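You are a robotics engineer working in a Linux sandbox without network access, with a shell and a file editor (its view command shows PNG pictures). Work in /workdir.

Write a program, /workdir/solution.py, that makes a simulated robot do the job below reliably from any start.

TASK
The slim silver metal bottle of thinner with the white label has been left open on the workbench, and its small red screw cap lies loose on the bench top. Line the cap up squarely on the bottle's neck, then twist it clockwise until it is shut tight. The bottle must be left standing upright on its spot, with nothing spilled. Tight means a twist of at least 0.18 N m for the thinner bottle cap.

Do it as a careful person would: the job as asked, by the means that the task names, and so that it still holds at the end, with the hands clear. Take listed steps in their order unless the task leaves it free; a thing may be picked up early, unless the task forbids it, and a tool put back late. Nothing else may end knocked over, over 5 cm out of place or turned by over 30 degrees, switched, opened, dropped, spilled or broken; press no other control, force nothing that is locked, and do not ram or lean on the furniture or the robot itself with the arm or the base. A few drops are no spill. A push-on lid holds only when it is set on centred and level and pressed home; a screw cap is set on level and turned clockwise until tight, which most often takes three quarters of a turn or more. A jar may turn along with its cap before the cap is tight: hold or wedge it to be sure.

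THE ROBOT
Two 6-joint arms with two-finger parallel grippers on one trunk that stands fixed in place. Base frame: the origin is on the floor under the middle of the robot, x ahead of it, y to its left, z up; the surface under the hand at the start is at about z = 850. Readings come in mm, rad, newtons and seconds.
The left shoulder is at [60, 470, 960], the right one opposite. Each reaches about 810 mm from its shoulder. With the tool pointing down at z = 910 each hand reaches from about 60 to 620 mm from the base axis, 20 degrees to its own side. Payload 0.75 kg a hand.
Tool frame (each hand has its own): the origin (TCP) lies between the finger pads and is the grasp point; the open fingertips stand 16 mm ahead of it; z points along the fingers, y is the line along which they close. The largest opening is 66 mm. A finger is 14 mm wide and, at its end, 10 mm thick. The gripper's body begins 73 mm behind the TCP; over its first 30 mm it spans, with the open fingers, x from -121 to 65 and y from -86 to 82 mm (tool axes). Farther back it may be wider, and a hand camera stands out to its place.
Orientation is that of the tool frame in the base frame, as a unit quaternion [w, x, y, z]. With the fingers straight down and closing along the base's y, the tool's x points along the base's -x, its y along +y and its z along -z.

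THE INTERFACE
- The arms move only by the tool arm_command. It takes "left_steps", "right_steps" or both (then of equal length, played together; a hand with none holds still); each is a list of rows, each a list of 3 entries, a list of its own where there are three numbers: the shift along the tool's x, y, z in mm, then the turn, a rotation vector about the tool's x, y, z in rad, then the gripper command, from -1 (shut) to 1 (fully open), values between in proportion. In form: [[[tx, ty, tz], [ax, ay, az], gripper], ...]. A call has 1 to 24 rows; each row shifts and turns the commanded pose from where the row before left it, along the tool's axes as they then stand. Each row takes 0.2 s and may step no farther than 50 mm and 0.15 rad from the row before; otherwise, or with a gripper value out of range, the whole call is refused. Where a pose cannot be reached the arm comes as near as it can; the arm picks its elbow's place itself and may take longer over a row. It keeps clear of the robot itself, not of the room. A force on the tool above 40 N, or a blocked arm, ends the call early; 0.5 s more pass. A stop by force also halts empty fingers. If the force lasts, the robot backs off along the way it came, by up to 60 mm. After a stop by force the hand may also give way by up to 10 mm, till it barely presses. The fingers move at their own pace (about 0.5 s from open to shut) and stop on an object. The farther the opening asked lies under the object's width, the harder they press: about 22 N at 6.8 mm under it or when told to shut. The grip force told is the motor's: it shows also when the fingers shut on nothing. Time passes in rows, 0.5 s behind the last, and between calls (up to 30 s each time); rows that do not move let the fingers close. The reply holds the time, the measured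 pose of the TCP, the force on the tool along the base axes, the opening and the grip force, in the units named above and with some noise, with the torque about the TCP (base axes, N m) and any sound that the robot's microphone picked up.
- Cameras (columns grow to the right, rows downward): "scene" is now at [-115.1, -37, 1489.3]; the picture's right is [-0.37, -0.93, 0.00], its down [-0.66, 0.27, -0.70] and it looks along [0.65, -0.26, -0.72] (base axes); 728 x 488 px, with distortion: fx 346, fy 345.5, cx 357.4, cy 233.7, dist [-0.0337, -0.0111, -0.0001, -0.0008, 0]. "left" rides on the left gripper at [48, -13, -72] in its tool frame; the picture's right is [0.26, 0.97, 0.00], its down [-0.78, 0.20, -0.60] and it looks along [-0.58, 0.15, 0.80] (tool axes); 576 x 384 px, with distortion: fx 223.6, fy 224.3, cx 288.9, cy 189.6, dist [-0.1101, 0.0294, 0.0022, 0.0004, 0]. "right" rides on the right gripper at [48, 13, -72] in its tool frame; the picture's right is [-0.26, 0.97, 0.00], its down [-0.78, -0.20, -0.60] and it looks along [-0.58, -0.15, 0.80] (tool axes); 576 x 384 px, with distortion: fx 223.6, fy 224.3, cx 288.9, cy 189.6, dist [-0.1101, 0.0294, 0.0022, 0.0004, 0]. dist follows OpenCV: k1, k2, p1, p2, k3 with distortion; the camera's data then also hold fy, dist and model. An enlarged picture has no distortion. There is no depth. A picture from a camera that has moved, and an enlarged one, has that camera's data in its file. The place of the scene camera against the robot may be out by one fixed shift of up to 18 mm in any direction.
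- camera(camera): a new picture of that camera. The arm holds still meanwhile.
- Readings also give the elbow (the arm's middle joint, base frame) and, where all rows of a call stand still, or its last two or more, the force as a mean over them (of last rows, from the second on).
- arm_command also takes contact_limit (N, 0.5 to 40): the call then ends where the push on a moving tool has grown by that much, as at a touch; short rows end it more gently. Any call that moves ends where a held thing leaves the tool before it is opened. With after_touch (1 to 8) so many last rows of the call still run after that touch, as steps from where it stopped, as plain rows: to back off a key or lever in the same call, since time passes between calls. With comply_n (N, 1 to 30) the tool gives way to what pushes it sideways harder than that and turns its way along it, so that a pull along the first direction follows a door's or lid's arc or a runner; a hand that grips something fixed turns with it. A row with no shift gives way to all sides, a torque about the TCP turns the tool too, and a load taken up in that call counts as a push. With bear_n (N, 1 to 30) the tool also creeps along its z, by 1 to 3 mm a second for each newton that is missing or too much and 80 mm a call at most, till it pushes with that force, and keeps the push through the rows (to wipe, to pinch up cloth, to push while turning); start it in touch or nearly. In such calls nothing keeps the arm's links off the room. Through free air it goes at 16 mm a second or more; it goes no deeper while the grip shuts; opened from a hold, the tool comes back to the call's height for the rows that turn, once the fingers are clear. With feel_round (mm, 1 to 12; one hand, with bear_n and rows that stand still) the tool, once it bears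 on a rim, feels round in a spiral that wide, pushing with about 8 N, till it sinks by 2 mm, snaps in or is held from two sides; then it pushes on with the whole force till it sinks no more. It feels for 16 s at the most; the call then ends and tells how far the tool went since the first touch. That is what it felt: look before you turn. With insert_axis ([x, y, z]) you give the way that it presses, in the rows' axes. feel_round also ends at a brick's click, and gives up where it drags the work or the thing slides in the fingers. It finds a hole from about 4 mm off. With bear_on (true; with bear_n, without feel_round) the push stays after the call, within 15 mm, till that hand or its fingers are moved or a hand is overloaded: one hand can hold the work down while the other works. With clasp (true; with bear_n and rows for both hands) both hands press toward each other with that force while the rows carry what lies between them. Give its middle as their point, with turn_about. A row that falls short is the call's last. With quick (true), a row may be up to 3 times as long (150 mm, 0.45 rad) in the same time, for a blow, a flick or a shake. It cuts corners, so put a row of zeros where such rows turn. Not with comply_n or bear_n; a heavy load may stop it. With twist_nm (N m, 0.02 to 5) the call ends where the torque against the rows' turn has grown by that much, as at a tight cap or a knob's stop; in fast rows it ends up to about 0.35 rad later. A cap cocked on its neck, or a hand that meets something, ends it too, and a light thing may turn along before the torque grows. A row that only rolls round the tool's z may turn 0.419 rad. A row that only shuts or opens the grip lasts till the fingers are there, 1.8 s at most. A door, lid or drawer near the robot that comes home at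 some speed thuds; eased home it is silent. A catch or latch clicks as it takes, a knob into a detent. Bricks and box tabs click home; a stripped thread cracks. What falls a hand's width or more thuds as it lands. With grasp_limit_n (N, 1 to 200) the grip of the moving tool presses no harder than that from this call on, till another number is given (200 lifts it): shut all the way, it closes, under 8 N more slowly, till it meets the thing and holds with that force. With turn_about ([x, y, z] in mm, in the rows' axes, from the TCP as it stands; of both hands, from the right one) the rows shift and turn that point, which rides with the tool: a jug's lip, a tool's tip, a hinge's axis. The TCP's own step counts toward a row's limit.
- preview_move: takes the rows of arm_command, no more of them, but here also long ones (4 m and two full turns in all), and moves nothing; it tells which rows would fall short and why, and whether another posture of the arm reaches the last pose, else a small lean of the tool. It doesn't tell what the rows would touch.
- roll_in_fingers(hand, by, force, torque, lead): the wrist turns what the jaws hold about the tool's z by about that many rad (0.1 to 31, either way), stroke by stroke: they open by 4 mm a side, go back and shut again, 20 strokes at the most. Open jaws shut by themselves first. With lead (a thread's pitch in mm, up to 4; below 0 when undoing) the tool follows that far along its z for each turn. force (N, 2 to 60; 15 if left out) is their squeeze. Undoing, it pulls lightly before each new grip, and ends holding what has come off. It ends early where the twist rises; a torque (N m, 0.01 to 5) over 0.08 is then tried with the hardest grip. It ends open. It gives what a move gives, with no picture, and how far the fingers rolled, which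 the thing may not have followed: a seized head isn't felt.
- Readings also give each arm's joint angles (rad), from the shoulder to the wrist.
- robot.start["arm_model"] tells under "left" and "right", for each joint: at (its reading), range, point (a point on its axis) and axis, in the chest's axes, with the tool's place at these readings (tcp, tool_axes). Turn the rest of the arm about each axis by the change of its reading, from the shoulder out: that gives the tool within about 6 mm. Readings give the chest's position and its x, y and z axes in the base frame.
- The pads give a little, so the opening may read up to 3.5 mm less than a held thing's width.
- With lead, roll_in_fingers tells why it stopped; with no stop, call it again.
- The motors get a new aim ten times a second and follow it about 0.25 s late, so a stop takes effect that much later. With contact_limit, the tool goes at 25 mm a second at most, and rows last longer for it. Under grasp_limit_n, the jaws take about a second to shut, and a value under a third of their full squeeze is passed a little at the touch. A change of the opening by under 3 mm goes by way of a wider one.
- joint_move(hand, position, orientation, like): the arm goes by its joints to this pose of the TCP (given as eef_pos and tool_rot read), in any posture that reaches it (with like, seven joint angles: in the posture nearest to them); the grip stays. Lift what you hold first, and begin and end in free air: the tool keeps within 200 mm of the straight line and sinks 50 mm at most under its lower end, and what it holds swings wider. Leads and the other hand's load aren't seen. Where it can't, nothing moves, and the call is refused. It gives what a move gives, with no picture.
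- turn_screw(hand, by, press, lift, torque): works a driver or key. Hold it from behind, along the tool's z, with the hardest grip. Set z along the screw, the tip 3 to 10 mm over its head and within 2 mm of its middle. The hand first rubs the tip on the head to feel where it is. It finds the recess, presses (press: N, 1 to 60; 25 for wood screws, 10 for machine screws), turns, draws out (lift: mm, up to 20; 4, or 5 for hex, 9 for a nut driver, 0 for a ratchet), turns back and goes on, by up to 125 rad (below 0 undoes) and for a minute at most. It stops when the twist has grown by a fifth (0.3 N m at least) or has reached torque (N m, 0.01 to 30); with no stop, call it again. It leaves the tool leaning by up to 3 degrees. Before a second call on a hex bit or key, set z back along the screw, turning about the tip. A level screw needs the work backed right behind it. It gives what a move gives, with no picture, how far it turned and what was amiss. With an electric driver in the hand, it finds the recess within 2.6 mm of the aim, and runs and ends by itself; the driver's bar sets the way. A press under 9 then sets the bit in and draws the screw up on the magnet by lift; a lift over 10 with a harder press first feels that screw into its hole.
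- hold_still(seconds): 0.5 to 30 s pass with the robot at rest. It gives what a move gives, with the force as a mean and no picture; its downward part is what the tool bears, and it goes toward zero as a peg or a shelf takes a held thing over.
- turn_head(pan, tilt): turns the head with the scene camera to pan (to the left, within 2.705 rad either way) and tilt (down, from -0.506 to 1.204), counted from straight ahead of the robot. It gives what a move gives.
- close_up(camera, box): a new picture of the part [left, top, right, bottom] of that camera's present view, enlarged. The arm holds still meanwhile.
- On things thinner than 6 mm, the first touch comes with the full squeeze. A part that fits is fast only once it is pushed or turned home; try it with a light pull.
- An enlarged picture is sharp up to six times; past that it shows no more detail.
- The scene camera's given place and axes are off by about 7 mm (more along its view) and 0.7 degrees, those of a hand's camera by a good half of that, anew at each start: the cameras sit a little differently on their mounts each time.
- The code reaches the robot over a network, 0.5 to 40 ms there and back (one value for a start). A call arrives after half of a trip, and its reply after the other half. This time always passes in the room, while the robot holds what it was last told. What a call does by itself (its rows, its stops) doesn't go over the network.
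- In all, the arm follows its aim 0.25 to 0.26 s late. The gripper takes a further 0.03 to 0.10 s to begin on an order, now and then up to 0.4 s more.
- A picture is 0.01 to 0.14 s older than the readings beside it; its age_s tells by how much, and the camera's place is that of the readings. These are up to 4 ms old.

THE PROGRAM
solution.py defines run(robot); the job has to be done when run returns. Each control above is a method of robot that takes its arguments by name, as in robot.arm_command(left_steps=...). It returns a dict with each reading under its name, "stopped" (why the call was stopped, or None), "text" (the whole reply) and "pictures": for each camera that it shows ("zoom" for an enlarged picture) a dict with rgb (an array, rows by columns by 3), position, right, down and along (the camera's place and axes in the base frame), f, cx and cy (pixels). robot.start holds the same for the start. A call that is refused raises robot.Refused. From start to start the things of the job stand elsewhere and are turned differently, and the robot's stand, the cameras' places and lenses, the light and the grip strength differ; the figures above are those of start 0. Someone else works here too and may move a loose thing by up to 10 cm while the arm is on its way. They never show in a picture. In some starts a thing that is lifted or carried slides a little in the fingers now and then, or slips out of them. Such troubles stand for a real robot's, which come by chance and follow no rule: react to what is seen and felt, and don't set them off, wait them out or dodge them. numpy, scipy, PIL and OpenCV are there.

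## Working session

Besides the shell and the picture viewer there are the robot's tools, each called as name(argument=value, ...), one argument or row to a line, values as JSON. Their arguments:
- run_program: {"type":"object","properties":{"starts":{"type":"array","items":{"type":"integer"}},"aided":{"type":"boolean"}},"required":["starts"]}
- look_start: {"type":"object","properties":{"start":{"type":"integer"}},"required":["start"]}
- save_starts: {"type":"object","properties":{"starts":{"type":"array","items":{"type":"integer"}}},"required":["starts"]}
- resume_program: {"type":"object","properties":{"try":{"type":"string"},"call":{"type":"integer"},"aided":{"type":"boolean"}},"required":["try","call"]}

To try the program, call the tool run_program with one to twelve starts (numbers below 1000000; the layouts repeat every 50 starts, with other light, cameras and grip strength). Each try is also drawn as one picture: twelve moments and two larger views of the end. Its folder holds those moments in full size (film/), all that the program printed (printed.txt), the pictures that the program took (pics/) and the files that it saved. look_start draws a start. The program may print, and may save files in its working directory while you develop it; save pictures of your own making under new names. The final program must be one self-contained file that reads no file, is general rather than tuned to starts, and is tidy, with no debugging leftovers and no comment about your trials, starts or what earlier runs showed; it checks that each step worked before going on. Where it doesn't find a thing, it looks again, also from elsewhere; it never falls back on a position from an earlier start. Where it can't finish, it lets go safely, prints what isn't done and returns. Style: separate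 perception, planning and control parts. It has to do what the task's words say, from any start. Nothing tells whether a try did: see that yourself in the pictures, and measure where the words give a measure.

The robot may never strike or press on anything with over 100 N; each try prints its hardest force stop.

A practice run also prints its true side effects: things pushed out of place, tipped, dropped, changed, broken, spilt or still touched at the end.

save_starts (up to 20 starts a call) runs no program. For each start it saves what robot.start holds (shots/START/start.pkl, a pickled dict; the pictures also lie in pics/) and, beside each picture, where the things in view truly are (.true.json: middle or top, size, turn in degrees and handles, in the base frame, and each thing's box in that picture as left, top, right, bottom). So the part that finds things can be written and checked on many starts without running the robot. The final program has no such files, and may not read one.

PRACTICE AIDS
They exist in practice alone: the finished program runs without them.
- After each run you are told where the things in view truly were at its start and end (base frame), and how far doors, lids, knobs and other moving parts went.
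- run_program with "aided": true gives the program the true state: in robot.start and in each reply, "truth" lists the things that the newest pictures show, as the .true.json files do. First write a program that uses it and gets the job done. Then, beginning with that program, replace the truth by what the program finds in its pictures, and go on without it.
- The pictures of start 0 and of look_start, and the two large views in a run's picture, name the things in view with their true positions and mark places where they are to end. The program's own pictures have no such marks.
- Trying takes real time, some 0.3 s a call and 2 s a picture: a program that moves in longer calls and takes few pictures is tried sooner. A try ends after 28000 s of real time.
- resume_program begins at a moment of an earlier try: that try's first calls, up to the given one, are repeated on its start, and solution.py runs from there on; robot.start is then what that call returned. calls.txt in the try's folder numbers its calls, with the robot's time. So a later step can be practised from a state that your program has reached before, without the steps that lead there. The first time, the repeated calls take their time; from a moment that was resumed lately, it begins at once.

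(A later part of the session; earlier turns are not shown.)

View /workdir/view/sc0.jpg

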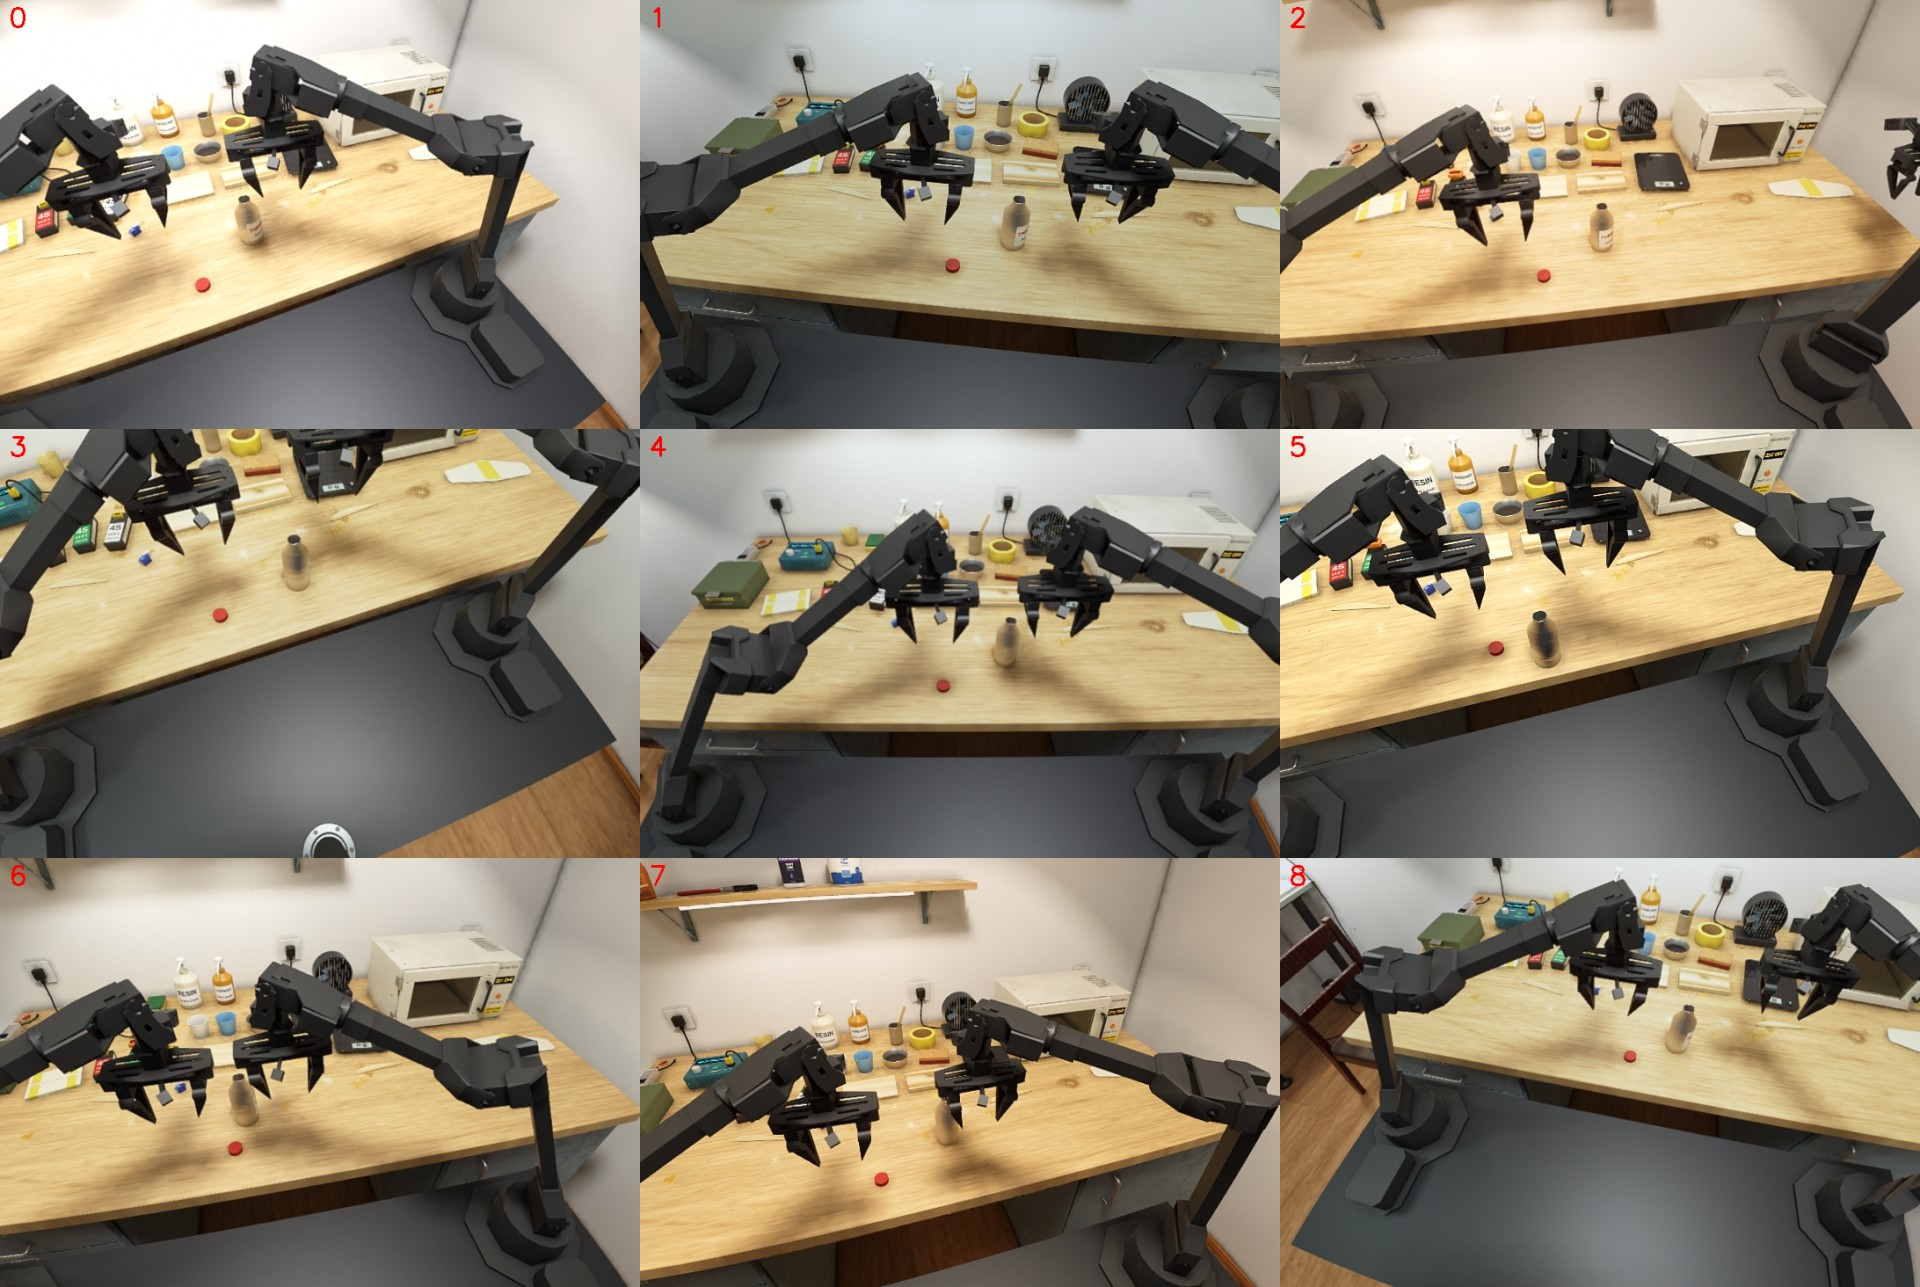

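View /workdir/view/sc18.jpg

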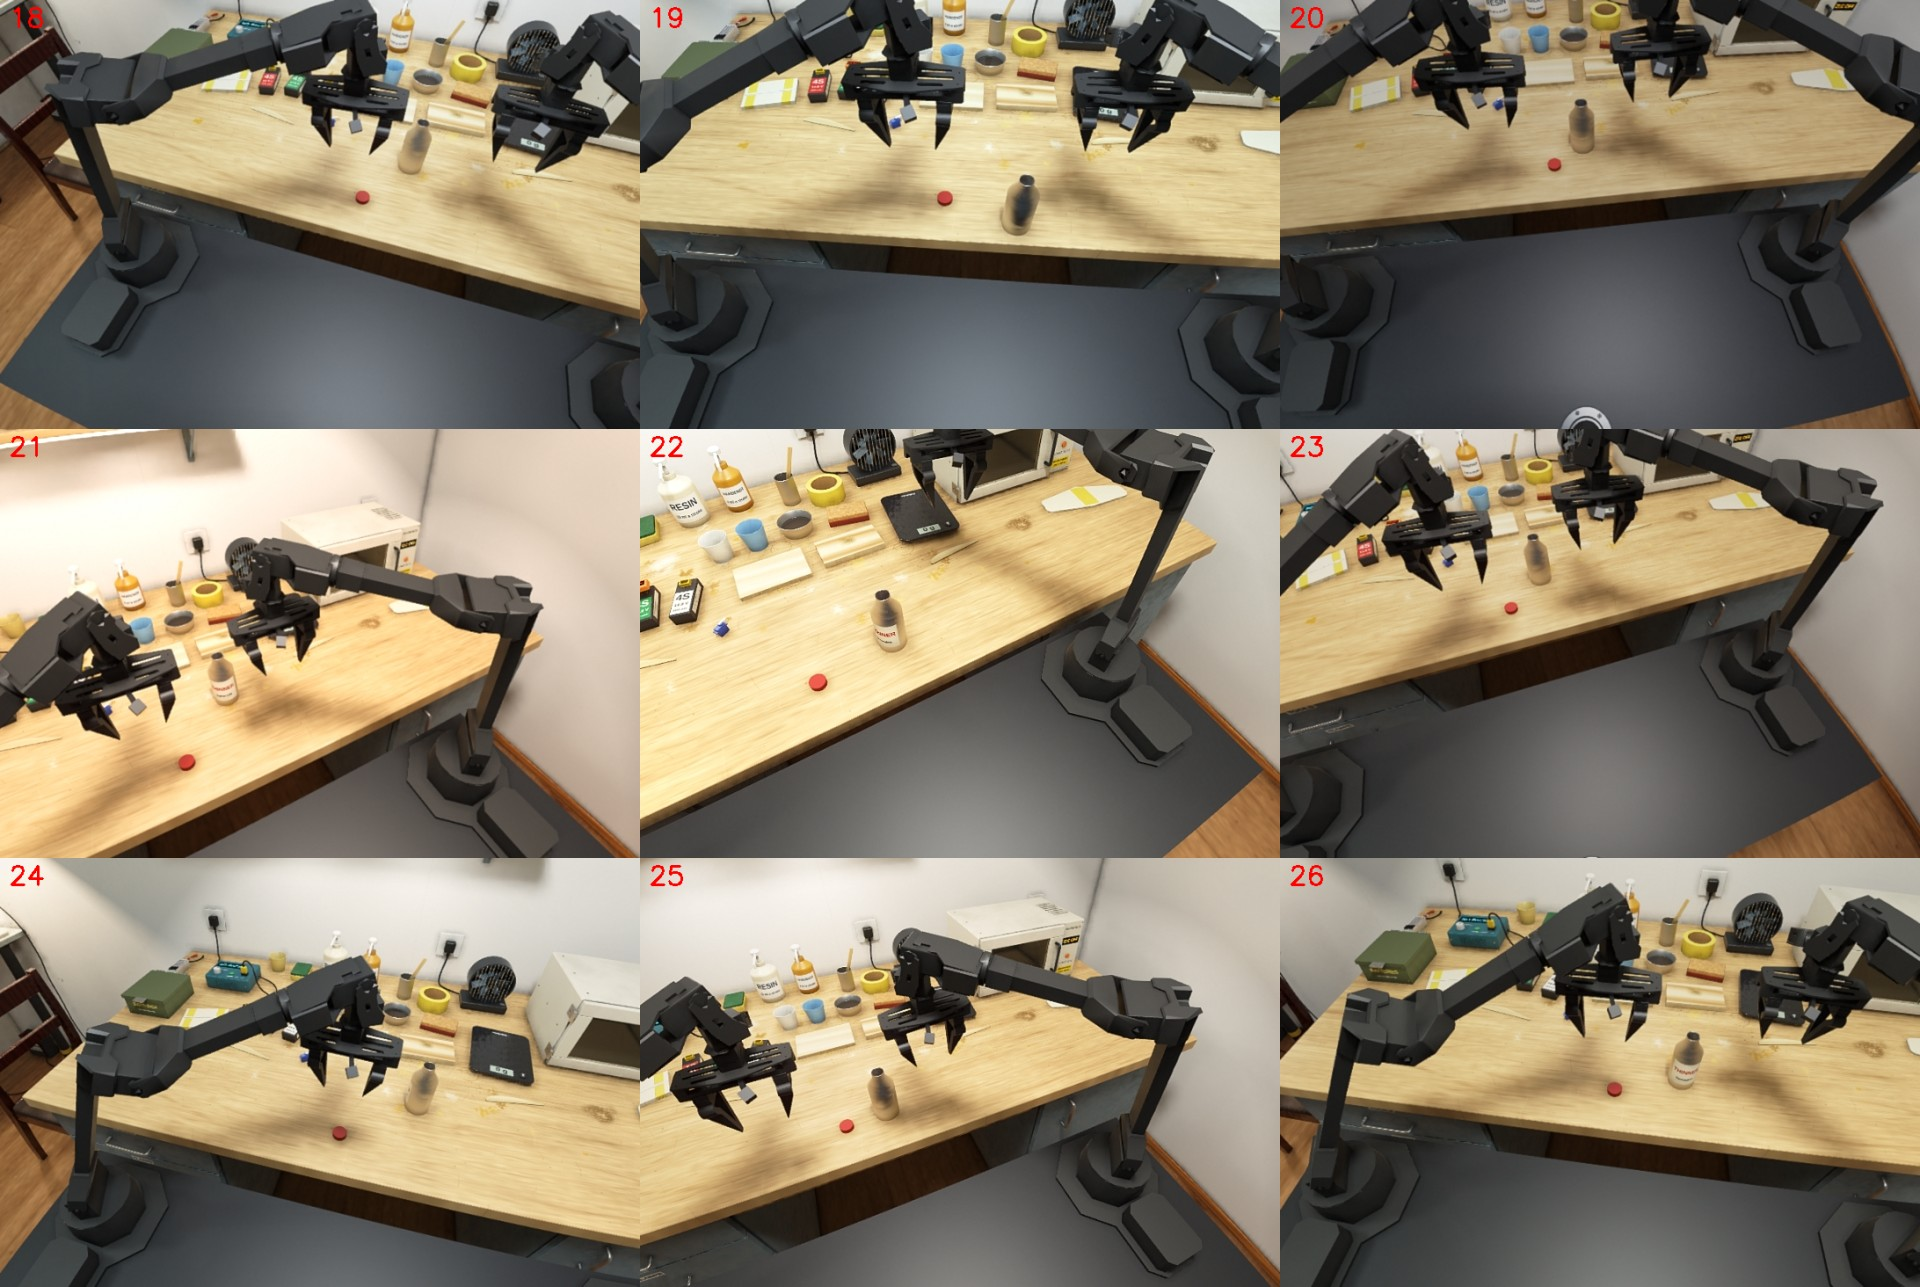

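```bash
cd /workdir; mkdir -p dev; cat > dev/base.py <<'EOF'
import time, pickle
import numpy as np, cv2
from scipy.spatial.transform import Rotation as Rot
np.set_printoptions(precision=2, suppress=True, linewidth=200)
def qR(q): return Rot.from_quat([q[1],q[2],q[3],q[0]]).as_matrix()
def Rq(R):
    q=Rot.from_matrix(R).as_quat(); return [float(q[3]),float(q[0]),float(q[1]),float(q[2])]
def rv(v): return Rot.from_rotvec(v).as_matrix()
def lg(R): return Rot.from_matrix(R).as_rotvec()
DOWN=np.diag([-1.,1,-1])
def Rz(a): return rv([0,0,a])
def project(pic,P):
    P=np.atleast_2d(P)-pic['position']
    x=P@pic['right']; y=P@pic['down']; z=P@pic['along']
    x=x/z;y=y/z
    d=pic.get('dist')
    if d is not None:
        r2=x*x+y*y; k=1+d[0]*r2+d[1]*r2*r2+d[4]*r2**3
        x,y=x*k+2*d[2]*x*y+d[3]*(r2+2*x*x), y*k+d[2]*(r2+2*y*y)+2*d[3]*x*y
    return np.stack([pic['cx']+pic['f']*x,pic['cy']+pic.get('fy',pic['f'])*y],1)
LOG=[]
def keep(tag,r):
    LOG.append((tag,r)); return r
def dump():
    pickle.dump(LOG,open('log.pkl','wb'))
def pose(r,h): return np.array(r[h+'_eef_pos'],float), qR(r[h+'_tool_rot'])
def rows_between(p0,R0,p1,R1,g,step=30,ang=0.12):
    w=lg(R0.T@R1)
    n=int(max(1,np.ceil(np.linalg.norm(p1-p0)/step),np.ceil(np.linalg.norm(w)/ang)))
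    rows=[];R=R0
    for i in range(n):
        rows.append([(R.T@(p1-p0)/n).tolist(),(w/n).tolist(),g]); R=R@rv(w/n)
    return rows
EOF
cat dev/base.py > solution.py; cat >> solution.py <<'EOF'
def run(robot):
    s=robot.start
    print(s.keys()); print(s.get('truth'))
    print([m for m in dir(robot) if not m.startswith('_')])
    def show(tag,r,h):
        keep(tag,r); p,R=pose(r,h); print(tag,r['t'],p,np.degrees(lg(R@DOWN.T)),r[h+'_ft_force'],r['stopped'],list(r.get('pictures',{})))
    t0=time.time()
    r=robot.arm_command(left_steps=[[[0,0,0],[0,0,0],1]]); show('zero',r,'left'); print(r['text']); print(time.time()-t0)
    r=robot.arm_command(left_steps=[[[0,0,0],[0,0,0],1]]); show('zero',r,'left')
    for i in range(3):
        r=robot.arm_command(left_steps=[[[0,2,0],[0,0,0],1]]); show('y+2',r,'left')
    for i in range(3):
        r=robot.arm_command(left_steps=[[[0,-2,0],[0,0,0],1]]); show('y-2',r,'left')
    for i in range(3):
        r=robot.arm_command(left_steps=[[[0,0,2],[0,0,0],1]]); show('z+2',r,'left')
    for i in range(3):
        r=robot.arm_command(left_steps=[[[0,0,-2],[0,0,0],1]]); show('z-2',r,'left')
    r=robot.arm_command(left_steps=[[[0,40,0],[0,0,0],1]]*4,right_steps=[[[0,-40,0],[0,0,0],1]]*4); show('apart',r,'left'); show('apart',r,'right')
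    r=robot.turn_head(pan=0.0,tilt=0.85); keep('head',r); print(r['text'], list(r['pictures']))
    r=robot.camera(camera='scene'); keep('scene',r); print(r['text'])
    pic=r['pictures']['scene']
    for P,w in (([402,-71,920],45),([300,70,856],30)):
        u,v=project(pic,np.array(P,float))[0]
        t0=time.time()
        r=robot.close_up(camera='scene',box=[int(u-w*1.5),int(v-w),int(u+w*1.5),int(v+w)]); keep('zoom',r); print(r['text'],time.time()-t0)
        print({k:(v.shape if k=='rgb' else v) for k,v in r['pictures']['zoom'].items()})
    # right hand to a level pose
    az=np.arctan2(-71+470,402-60)
    z=np.array([np.cos(az),np.sin(az),0]); x=np.array([0,0,-1.]); R1=np.stack([x,np.cross(z,x),z],1)
    p1=np.array([402,-71,1000.])-z*130
    p0,R0=pose(r,'right')
    rows=rows_between(p0,R0,p1,R1,1)
    print(robot.preview_move(right_steps=rows)['text'])
    r=robot.arm_command(right_steps=rows); keep('level',r); print(r['text']); p,R=pose(r,'right'); print(p-p1,np.degrees(lg(R@R1.T)))
    r=robot.camera(camera='scene'); keep('scene',r)
    r=robot.camera(camera='right'); keep('right',r)
    u,v=project(pic,p-z*60)[0]; w=100
    r=robot.close_up(camera='scene',box=[int(u-w*1.5),int(v-w),int(u+w*1.5),int(v+w)]); keep('zoom',r)
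    dump()
EOF
```

```text
(no output)
```

run_program(
  starts=[0],
  aided=true,
)

```text
start 0: the program crashed; ended at 13 s after 19 calls; force stops 0; side effects: none; picture: runs/004_start0/film.png
truly, at the start (base frame, mm): thinner bottle middle [402.0, -71.0, 920.0], turned -44.0 degrees; thinner bottle cap middle [300.0, 70.0, 856.0], turned -90.0 degrees; blue servo middle [525.0, 215.0, 863.0], turned -55.0 degrees; plywood wing rib middle [515.0, -349.0, 851.0], turned -82.0 degrees
truly, at the end (base frame, mm): thinner bottle middle [402.0, -71.0, 920.0], turned -44.0 degrees; thinner bottle cap middle [300.0, 70.0, 856.0], turned -90.0 degrees; blue servo middle [525.0, 215.0, 863.0], turned -55.0 degrees; plywood wing rib middle [515.0, -349.0, 851.0], turned -82.0 degrees; plywood wing rib middle [525.0, 388.0, 851.0], turned -102.0 degrees; bench scale tare button middle [598.0, -379.0, 869.0], slid to -0.0 (shut 0.0, open 2.0)
truly, parts that move: bench scale tare button slides from 0 (shut) to 2 (open) mm: -0 at the start, -0 to -0 on the way, -0 at the end
.2] None []
z+2 7.1 [ 269.2  113.3 1123.7] [0.69 0.23 0.  ] [0.9, -1.9, 2.0] None []
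z+2 7.8 [ 269.7  112.6 1122.4] [0.46 0.11 0.  ] [4.6, -7.7, 8.7] None []
z+2 8.5 [ 269.8  112.3 1120.6] [0.57 0.23 0.  ] [6.0, -8.1, 8.2] None []
z-2 9.2 [ 269.8  112.2 1120.5] [0.57 0.23 0.  ] [1.3, 0.1, -1.5] None []
z-2 10.0 [ 268.3  112.7 1123.3] [0.57 0.23 0.  ] [-5.3, 12.4, -10.1] None []
z-2 10.7 [ 268.3  112.8 1125.5] [0.57 0.23 0.  ] [-5.9, 10.7, -9.9] None []
apart 12.0 [ 271.6  269.6 1125.9] [0.46 0.46 0.  ] [7.2, -7.2, 7.0] None []
apart 12.0 [ 266.5 -280.9 1132.6] [-0.69  0.92  0.  ] [8.4, 7.6, 9.6] None []
t: 13.2
left_eef_pos: [271.2, 271.5, 1125.6]
left_tool_rot: [-0.005, -0.001, 1.0, 0.005]
left_ft_force: [8.7, -8.3, 6.2]
left_wrist_torque: [-0.03, -0.18, 0.07]
left_gripper_width: 66.0
left_grip_force: 0.0
left_joint angles: [0.754, -0.201, 0.0, 1.571, 0.0, 1.785, 0.754]
left_elbow: [58.5, 470.8, 1267.0]
right_eef_pos: [266.4, -282.9, 1132.1]
right_tool_rot: [-0.009, 0.001, 1.0, -0.007]
right_ft_force: [9.3, 9.5, 9.3]
right_wrist_torque: [-0.28, 0.23, -0.09]
right_gripper_width: 66.0
right_grip_force: 0.1
right_joint angles: [0.737, -0.227, 0.0, 1.576, 0.002, 1.815, 0.737]
right_elbow: [51.0, -474.2, 1264.6]
chest position: [-0.0, 0.1, 960.1]
chest axes: [[1.0, 0.0, 0.0], [0.0, 1.0, 0.0], [0.0, 0.0, 1.0]]
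head pan, tilt: [0.0, 0.848] []
taken
5.37 times; it has an f, cx and cy of its own 1.3523874282836914
{'position': array([-111.4,   -0.1, 1484.3]), 'right': array([-0., -1.,  0.]), 'down': array([-0.75,  0.  , -0.66]), 'along': array([ 0.66, -0.  , -0.75]), 'f': 1856.8, 'cx': 196.0, 'cy': 273.2, 'age_s': 0.023, 'rgb': (485, 728, 3)}
8.04 times; it has an f, cx and cy of its own 1.1250464916229248
{'position': array([-111.4,   -0.1, 1484.3]), 'right': array([-0., -1.,  0.]), 'down': array([-0.75,  0.  , -0.66]), 'along': array([ 0.66, -0.  , -0.75]), 'f': 2780.7, 'cx': 633.1, 'cy': -155.3, 'age_s': 0.053, 'rgb': (485, 728, 3)}
Traceback (most recent call last):
  File "solution.py", line 64, in run
    p0,R0=pose(r,'right')
          ~~~~^^^^^^^^^^^
  File "solution.py", line 26, in pose
    def pose(r,h): return np.array(r[h+'_eef_pos'],float), qR(r[h+'_tool_rot'])
                                   ~^^^^^^^^^^^^^^
KeyError: 'right_eef_pos'
```

```bash
cd /workdir; ls -R runs/004_start0 | head -60; head -70 runs/004_start0/printed.txt; cat runs/004_start0/calls.txt
```

```text
runs/004_start0:
calls.txt
film
film.png
pics
printed.txt
solution.py

runs/004_start0/film:
00_0s.png
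01_0s.png
02_6s.png
03_6s.png
04_6s.png
05_12s.png
06_12s.png
07_13s.png
08_13s.png
09_13s.png
10_13s.png
11_13s.png

runs/004_start0/pics:
000_left.json
000_left.png
000_right.json
000_right.png
000_scene.json
000_scene.png
019_scene.json
019_scene.png
020_zoom.json
020_zoom.png
021_zoom.json
021_zoom.png
dict_keys(['stopped', 'text', 't', 'left_eef_pos', 'left_tool_rot', 'left_ft_force', 'left_wrist_torque', 'left_gripper_width', 'left_grip_force', 'left_joint angles', 'left_elbow', 'right_eef_pos', 'right_tool_rot', 'right_ft_force', 'right_wrist_torque', 'right_gripper_width', 'right_grip_force', 'right_joint angles', 'right_elbow', 'chest position', 'chest axes', 'head pan, tilt', 'truth', 'pictures', 'arm_model'])
[{'name': 'thinner bottle', 'centre': [402.0, -71.0, 920.0], 'size': [60.0, 60.0, 140.0], 'yaw': -44.0, 'tilt': 0, 'foot_top_z': [850.0, 990.0]}, {'name': 'thinner bottle cap', 'centre': [300.0, 70.0, 856.0], 'size': [33.0, 33.0, 12.0], 'yaw': -90.0, 'tilt': 0, 'foot_top_z': [850.0, 862.0]}, {'name': 'blue servo', 'centre': [525.0, 215.0, 863.0], 'size': [32.0, 12.0, 27.0], 'yaw': -55.0, 'tilt': 0, 'foot_top_z': [850.0, 877.0]}, {'name': 'plywood wing rib', 'centre': [515.0, -349.0, 851.0], 'size': [150.0, 21.0, 3.0], 'yaw': -82.0, 'tilt': 0, 'foot_top_z': [850.0, 853.0]}]
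['Refused', 'start']
zero 1.3 [ 268.3  112.5 1124.9] [0.57 0.23 0.  ] [-2.0, 6.8, -6.4] None []
t: 1.3
left_eef_pos: [268.3, 112.5, 1124.9]
left_tool_rot: [-0.002, 0.0, 1.0, 0.005]
left_ft_force: [-2.0, 6.8, -6.4]
left_mean force: [-3.31, 5.94, -5.98]
left_wrist_torque: [-0.31, -0.05, -0.04]
left_gripper_width: 66.0
left_grip_force: 0.1
left_joint angles: [1.045, 0.239, 0.0, 1.037, -0.003, 1.878, 1.044]
left_elbow: [126.0, 360.0, 1236.1]
right_eef_pos: [263.2, -121.6, 1131.0]
right_tool_rot: [-0.003, 0.0, 1.0, -0.005]
right_ft_force: [-1.3, 1.3, -0.5]
right_mean force: [-0.24, 0.34, 0.38]
right_wrist_torque: [0.03, -0.13, -0.03]
right_gripper_width: 66.0
right_grip_force: 0.1
right_joint angles: [1.044, 0.206, 0.0, 1.065, -0.002, 1.885, 1.042]
right_elbow: [119.0, -364.4, 1239.6]
left joints allow a turn about the tool's z of: [4.014, -1.92]
chest position: [-0.0, 0.1, 960.1]
chest axes: [[1.0, 0.0, 0.0], [0.0, 1.0, 0.0], [0.0, 0.0, 1.0]]
head pan, tilt: [-0.382, 0.798]
1.6853604316711426
zero 2.0 [ 268.3  112.5 1125. ] [0.57 0.23 0.  ] [-2.6, 4.9, -5.5] None []
y+2 2.8 [ 268.3  113.3 1122.5] [0.92 0.23 0.  ] [6.3, -13.3, 9.1] None []
y+2 3.5 [ 268.6  113.9 1119.7] [1.15 0.46 0.11] [8.2, -14.8, 11.1] None []
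y+2 4.3 [ 269.1  114.7 1118.1] [1.38 0.69 0.11] [9.9, -18.3, 9.9] None []
y-2 5.0 [ 269.1  114.8 1118.3] [1.38 0.69 0.11] [1.7, -1.4, -4.3] None []
y-2 5.7 [ 269.1  114.4 1120.6] [1.15 0.46 0.11] [-3.1, 7.3, -10.2] None []
y-2 6.4 [ 269.6  113.7 1123.6] [0.69 0.34 0.11] [-6.0, 11.5, -10.2] None []
z+2 7.1 [ 269.2  113.3 1123.7] [0.69 0.23 0.  ] [0.9, -1.9, 2.0] None []
z+2 7.8 [ 269.7  112.6 1122.4] [0.46 0.11 0.  ] [4.6, -7.7, 8.7] None []
z+2 8.5 [ 269.8  112.3 1120.6] [0.57 0.23 0.  ] [6.0, -8.1, 8.2] None []
z-2 9.2 [ 269.8  112.2 1120.5] [0.57 0.23 0.  ] [1.3, 0.1, -1.5] None []
z-2 10.0 [ 268.3  112.7 1123.3] [0.57 0.23 0.  ] [-5.3, 12.4, -10.1] None []
z-2 10.7 [ 268.3  112.8 1125.5] [0.57 0.23 0.  ] [-5.9, 10.7, -9.9] None []
apart 12.0 [ 271.6  269.6 1125.9] [0.46 0.46 0.  ] [7.2, -7.2, 7.0] None []
apart 12.0 [ 266.5 -280.9 1132.6] [-0.69  0.92  0.  ] [8.4, 7.6, 9.6] None []
t: 13.2
left_eef_pos: [271.2, 271.5, 1125.6]
left_tool_rot: [-0.005, -0.001, 1.0, 0.005]
left_ft_force: [8.7, -8.3, 6.2]
left_wrist_torque: [-0.03, -0.18, 0.07]
left_gripper_width: 66.0
left_grip_force: 0.0
left_joint angles: [0.754, -0.201, 0.0, 1.571, 0.0, 1.785, 0.754]
left_elbow: [58.5, 470.8, 1267.0]
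right_eef_pos: [266.4, -282.9, 1132.1]
right_tool_rot: [-0.009, 0.001, 1.0, -0.007]
right_ft_force: [9.3, 9.5, 9.3]
right_wrist_torque: [-0.28, 0.23, -0.09]
right_gripper_width: 66.0
right_grip_force: 0.1
right_joint angles: [0.737, -0.227, 0.0, 1.576, 0.002, 1.815, 0.737]
right_elbow: [51.0, -474.2, 1264.6]
chest position: [-0.0, 0.1, 960.1]
chest axes: [[1.0, 0.0, 0.0], [0.0, 1.0, 0.0], [0.0, 0.0, 1.0]]
head pan, tilt: [0.0, 0.848] []
taken
5.37 times; it has an f, cx and cy of its own 1.3523874282836914
{'position': array([-111.4,   -0.1, 1484.3]), 'right': array([-0., -1.,  0.]), 'down': array([-0.75,  0.  , -0.66]), 'along': array([ 0.66, -0.  , -0.75]), 'f': 1856.8, 'cx': 196.0, 'cy': 273.2, 'age_s': 0.023, 'rgb': (485, 728, 3)}
8.04 times; it has an f, cx and cy of its own 1.1250464916229248
{'position': array([-111.4,   -0.1, 1484.3]), 'right': array([-0., -1.,  0.]), 'down': array([-0.75,  0.  , -0.66]), 'along': array([ 0.66, -0.  , -0.75]), 'f': 2780.7, 'cx': 633.1, 'cy': -155.3, 'age_s': 0.053, 'rgb': (485, 728, 3)}
Traceback (most recent call last):
1 1.3 s arm_command
2 2.0 s arm_command
3 2.8 s arm_command
4 3.5 s arm_command
5 4.3 s arm_command
6 5.0 s arm_command
7 5.7 s arm_command
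8 6.4 s arm_command
9 7.1 s arm_command
10 7.8 s arm_command
11 8.5 s arm_command
12 9.2 s arm_command
13 10.0 s arm_command
14 10.7 s arm_command
15 12.0 s arm_command
16 13.2 s turn_head
17 13.3 s camera
18 13.3 s close_up
19 13.3 s close_up
```

View /workdir/runs/004_start0/pics/020_zoom.png

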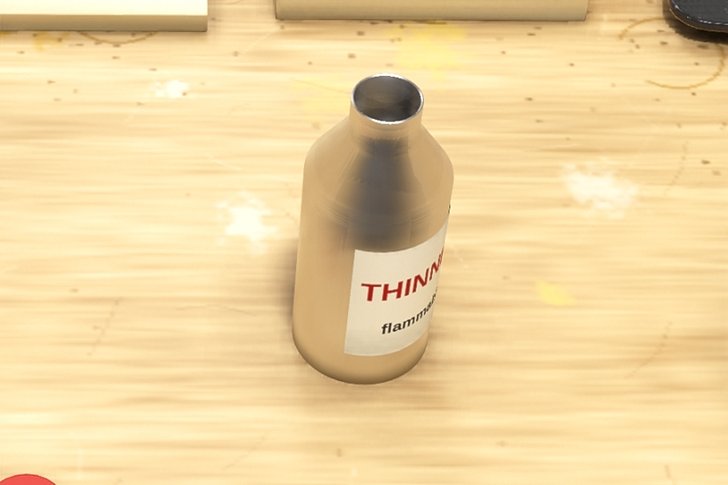

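View /workdir/runs/004_start0/pics/021_zoom.png

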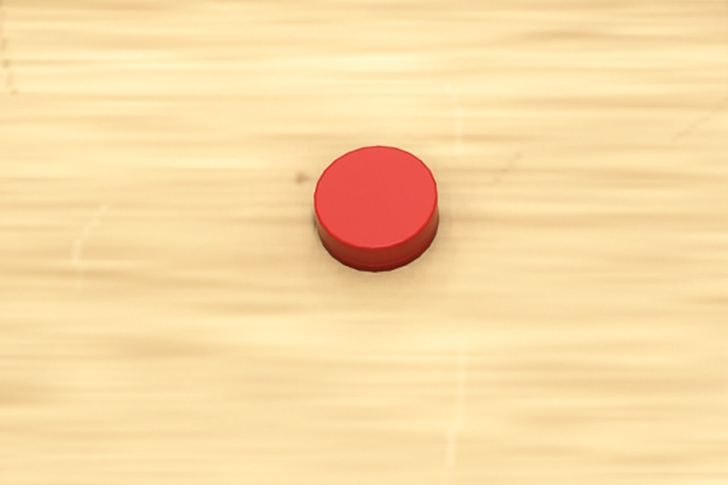

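View /workdir/runs/004_start0/film.png

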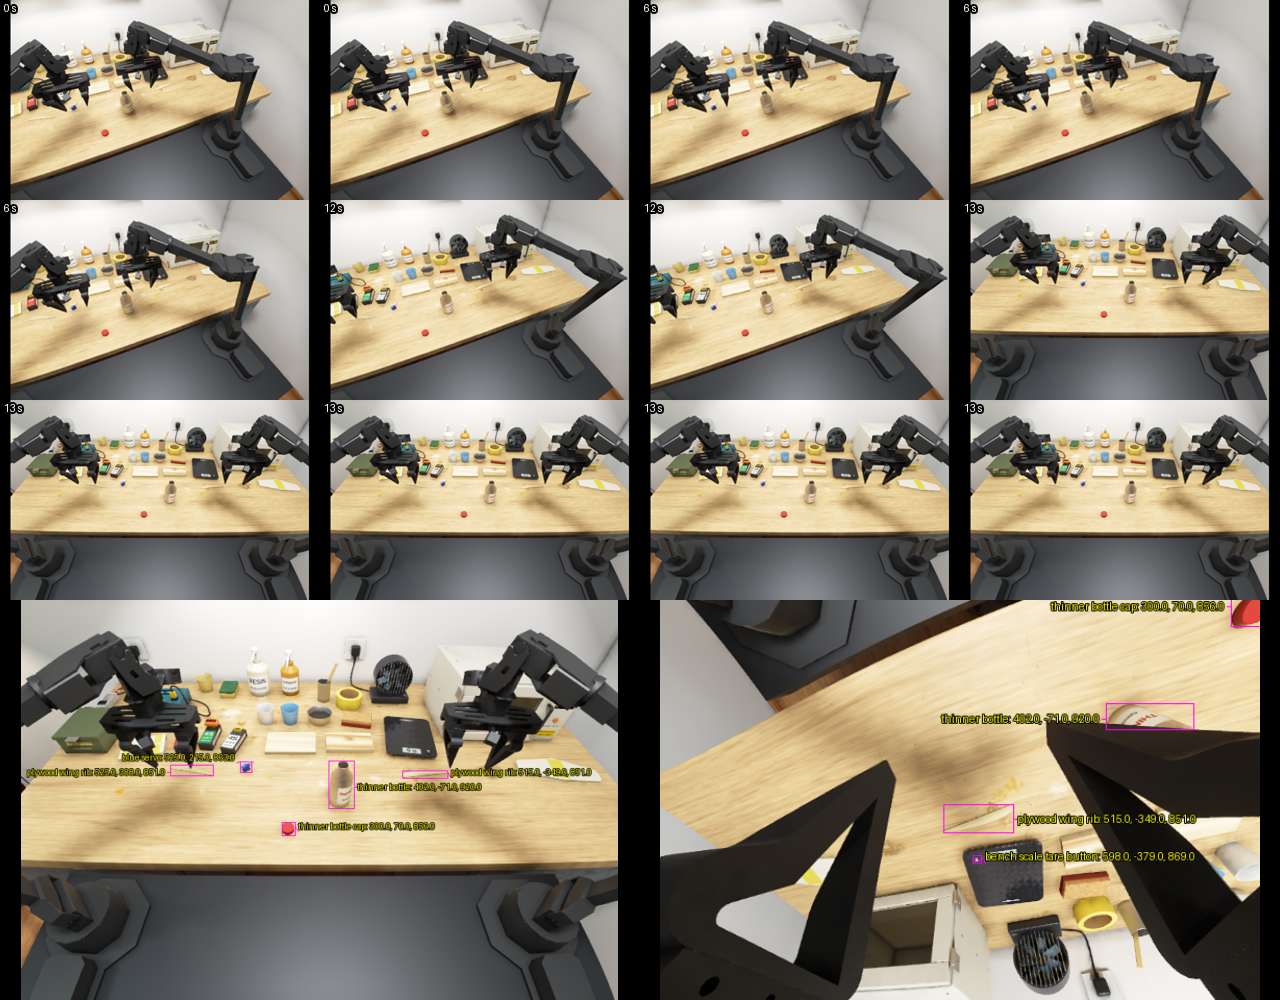

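```bash
cd /workdir; cat >> dev/base.py <<'EOF'
J6=[0,1,3,4,5,6]
class Kin:
    def __init__(s,start,h):
        m=start['arm_model'][h]; o=np.array(start['chest position'])
        s.at=np.array(m['at'])[J6]; s.pt=np.array(m['point'])[J6]+o; s.ax=np.array(m['axis'])[J6]
        s.ax/=np.linalg.norm(s.ax,axis=1)[:,None]
        s.p0=np.array(m['tcp'])+o; s.R0=Rot.from_matrix(np.array(m['tool_axes']).T).as_matrix(); s.range=np.array(m['range'])[J6]
    def fk(s,q):
        R=np.eye(3);t=np.zeros(3);A=[];P=[]
        for i in range(6):
            A.append(R@s.ax[i]);P.append(R@s.pt[i]+t)
            Ri=rv(s.ax[i]*(q[i]-s.at[i])); t=t+R@(s.pt[i]-Ri@s.pt[i]); R=R@Ri
        p=R@s.p0+t; A=np.array(A);P=np.array(P)
        return p,R@s.R0,np.vstack([np.cross(A,p-P).T,A.T])
    def ik(s,p,R,q):
        q=np.array(q,float)
        for k in range(40):
            a,B,J=s.fk(q); e=np.r_[p-a,lg(R@B.T)]
            d=np.linalg.solve(J,e); q+=d*min(1,0.3/max(1e-9,np.abs(d).max()))
            if np.abs(d).max()<1e-7: break
        return q
def joints(r,h): return np.array(r[h+'_joint angles'])[J6]
class Dev:
    def __init__(s,robot):
        s.robot=robot; s.r=robot.start; s.kin={h:Kin(robot.start,h) for h in ('left','right')}
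        s.cmd={h:pose(s.r,h) for h in s.kin}; s.g={h:1 for h in s.kin}
    def go(s,tag,step=30,ang=0.12,kw={},still=0,**T):
        n=1
        for h,(p,R) in T.items():
            n=max(n,len(rows_between(*s.cmd[h],p,R,1,step,ang)))
        rows={}
        for h,(p,R) in T.items():
            p0,R0=s.cmd[h]; w=lg(R0.T@R); rr=[];Rk=R0
            for i in range(n):
                rr.append([(Rk.T@(p-p0)/n).tolist(),(w/n).tolist(),s.g[h]]); Rk=Rk@rv(w/n)
            rows[h]=rr+[[[0,0,0],[0,0,0],s.g[h]]]*still; s.cmd[h]=(np.array(p,float),R)
        for i in range(0,n+still,24):
            s.r=s.robot.arm_command(**{h+'_steps':rr[i:i+24] for h,rr in rows.items()},**kw)
            if s.r['stopped']: print('STOP',tag,s.r['stopped']); break
        keep(tag,dict(s.r,cmd=dict(s.cmd)))
        return s.r
    def pic(s,tag,cam):
        r=s.robot.camera(camera=cam); keep(tag,dict(s.r,**r)); return r['pictures'][cam]
    def zoom(s,tag,cam,u,v,w):
        r=s.robot.close_up(camera=cam,box=[int(u-w*1.5),int(v-w),int(u+w*1.5),int(v+w)]); keep(tag,dict(s.r,**r)); return r['pictures']['zoom']
def level(az,pitch=0):
    z=np.array([np.cos(az),np.sin(az),0]); x=np.array([0,0,-1.]); return np.stack([x,np.cross(z,x),z],1)@rv([0,pitch,0])
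EOF
cat dev/base.py > solution.py; cat >> solution.py <<'EOF'
def run(robot):
    D=Dev(robot); keep('start',robot.start)
    D.go('apart',left=(np.array([300,250,1120.]),DOWN),right=(np.array([300,-280,1120.]),DOWN))
    D.r=robot.turn_head(pan=0.0,tilt=0.8)
    az=np.arctan2(-71+470,402-60); R1=level(az); p1=np.array([402,-71,1000.])-R1[:,2]*110
    D.go('pose',left=(np.array([400,150,1020.]),Rz(np.pi/2)@DOWN),right=(p1,R1))
    print(D.r['text'])
    pic=D.pic('scene','scene')
    for h in ('left','right'):
        p,R=pose(D.r,h); u,v=project(pic,p-R[:,2]*60)[0]; D.zoom('z'+h,'scene',u,v,75); D.pic(h,h)
    D.go('pose',left=(np.array([400,100,1020.]),DOWN))
    q0={h:D.kin[h].ik(*D.cmd[h],joints(D.r,h)) for h in D.kin}
    for j in range(6):
        d=[0.002,0.002,0.003,0.006,0.006,0.006][j]
        for k in [2,4,6,8,7,6,5,4,3,2,1,0,-2,-4,-6,-8,-7,-6,-5,-4,-3,-2,-1,0]:
            T={}
            for h in q0:
                q=q0[h].copy(); q[j]+=k*d; T[h]=D.kin[h].fk(q)[:2]
            D.go(f'j{j}',**T)
    dump()
EOF
```

```text
(no output)
```

run_program(
  starts=[0],
  aided=true,
)

```text
start 0: the program ran to its end; ended at 115 s after 153 calls; force stops 0; side effects: none; picture: runs/005_start0/film.png
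truly, at the start (base frame, mm): thinner bottle middle [402.0, -71.0, 920.0], turned -44.0 degrees; thinner bottle cap middle [300.0, 70.0, 856.0], turned -90.0 degrees; blue servo middle [525.0, 215.0, 863.0], turned -55.0 degrees; plywood wing rib middle [515.0, -349.0, 851.0], turned -82.0 degrees
truly, at the end (base frame, mm): thinner bottle middle [402.0, -71.0, 920.0], turned -44.0 degrees; thinner bottle cap middle [300.0, 70.0, 856.0], turned -90.0 degrees; blue servo's arm middle [531.0, 206.0, 878.0], turned to -0.0 degrees (shut -90.0, open 90.0); blue servo middle [525.0, 215.0, 863.0], turned -55.0 degrees; plywood wing rib middle [515.0, -349.0, 851.0], turned -82.0 degrees; plywood panel middle [655.0, 80.0, 856.0], turned -90.0 degrees; white flight pack middle [650.0, 274.0, 869.0], turned -104.0 degrees; spruce block middle [655.0, -120.0, 859.0], turned -90.0 degrees; bench scale tare button middle [598.0, -379.0, 869.0], slid to -0.0 (shut 0.0, open 2.0); plywood wing rib middle [525.0, 388.0, 851.0], turned -102.0 degrees; bench scale middle [690.0, -335.0, 859.0], turned -97.0 degrees; green flight pack middle [675.0, 362.0, 869.0], turned -94.0 degrees; blue mixing cup middle [790.0, 90.0, 880.0], turned -90.0 degrees; voltage checker middle [715.0, 359.0, 893.0], turned -94.0 degrees; white mixing cup middle [790.0, 180.0, 880.0], turned -90.0 degrees
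truly, parts that move: bench scale tare button slides from 0 (shut) to 2 (open) mm: -0 at the start, -0 to -0 on the way, -0 at the end; blue servo's arm turns from -90 (shut) to 90 (open) degrees: -0 at the start, -0 to -0 on the way, -0 at the end
t: 6.7
left_eef_pos: [389.6, 159.2, 1028.5]
left_tool_rot: [-0.003, -0.668, 0.744, -0.002]
left_ft_force: [-11.8, 11.2, -4.7]
left_wrist_torque: [0.19, 0.33, -0.03]
left_gripper_width: 66.0
left_grip_force: 0.1
left_joint angles: [0.754, 0.325, 0.0, 1.236, 0.005, 1.578, 2.218]
left_elbow: [175.8, 365.4, 1223.0]
right_eef_pos: [326.2, -169.2, 1020.9]
right_tool_rot: [0.597, -0.289, 0.707, 0.246]
right_ft_force: [-0.5, 3.0, 10.2]
right_wrist_torque: [-0.84, -0.23, 0.17]
right_gripper_width: 66.0
right_grip_force: 0.0
right_joint angles: [0.911, -0.218, 0.0, 2.573, -2.918, 0.625, 2.985]
right_elbow: [53.3, -476.7, 1265.6]
right hand out of reach, approached as far as the arm can: row 14 (row 14: joint 6 at its end (1 is at the shoulder); short by 10.0 mm and 0.105 rad)
left joints allow a turn about the tool's z of: [5.236, -0.698]
right joints allow a turn about the tool's z of: [0.0, -6.109]
chest position: [-0.0, 0.1, 960.1]
chest axes: [[1.0, 0.0, 0.0], [0.0, 1.0, 0.0], [0.0, 0.0, 1.0]]
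head pan, tilt: [0.002, 0.801]
```

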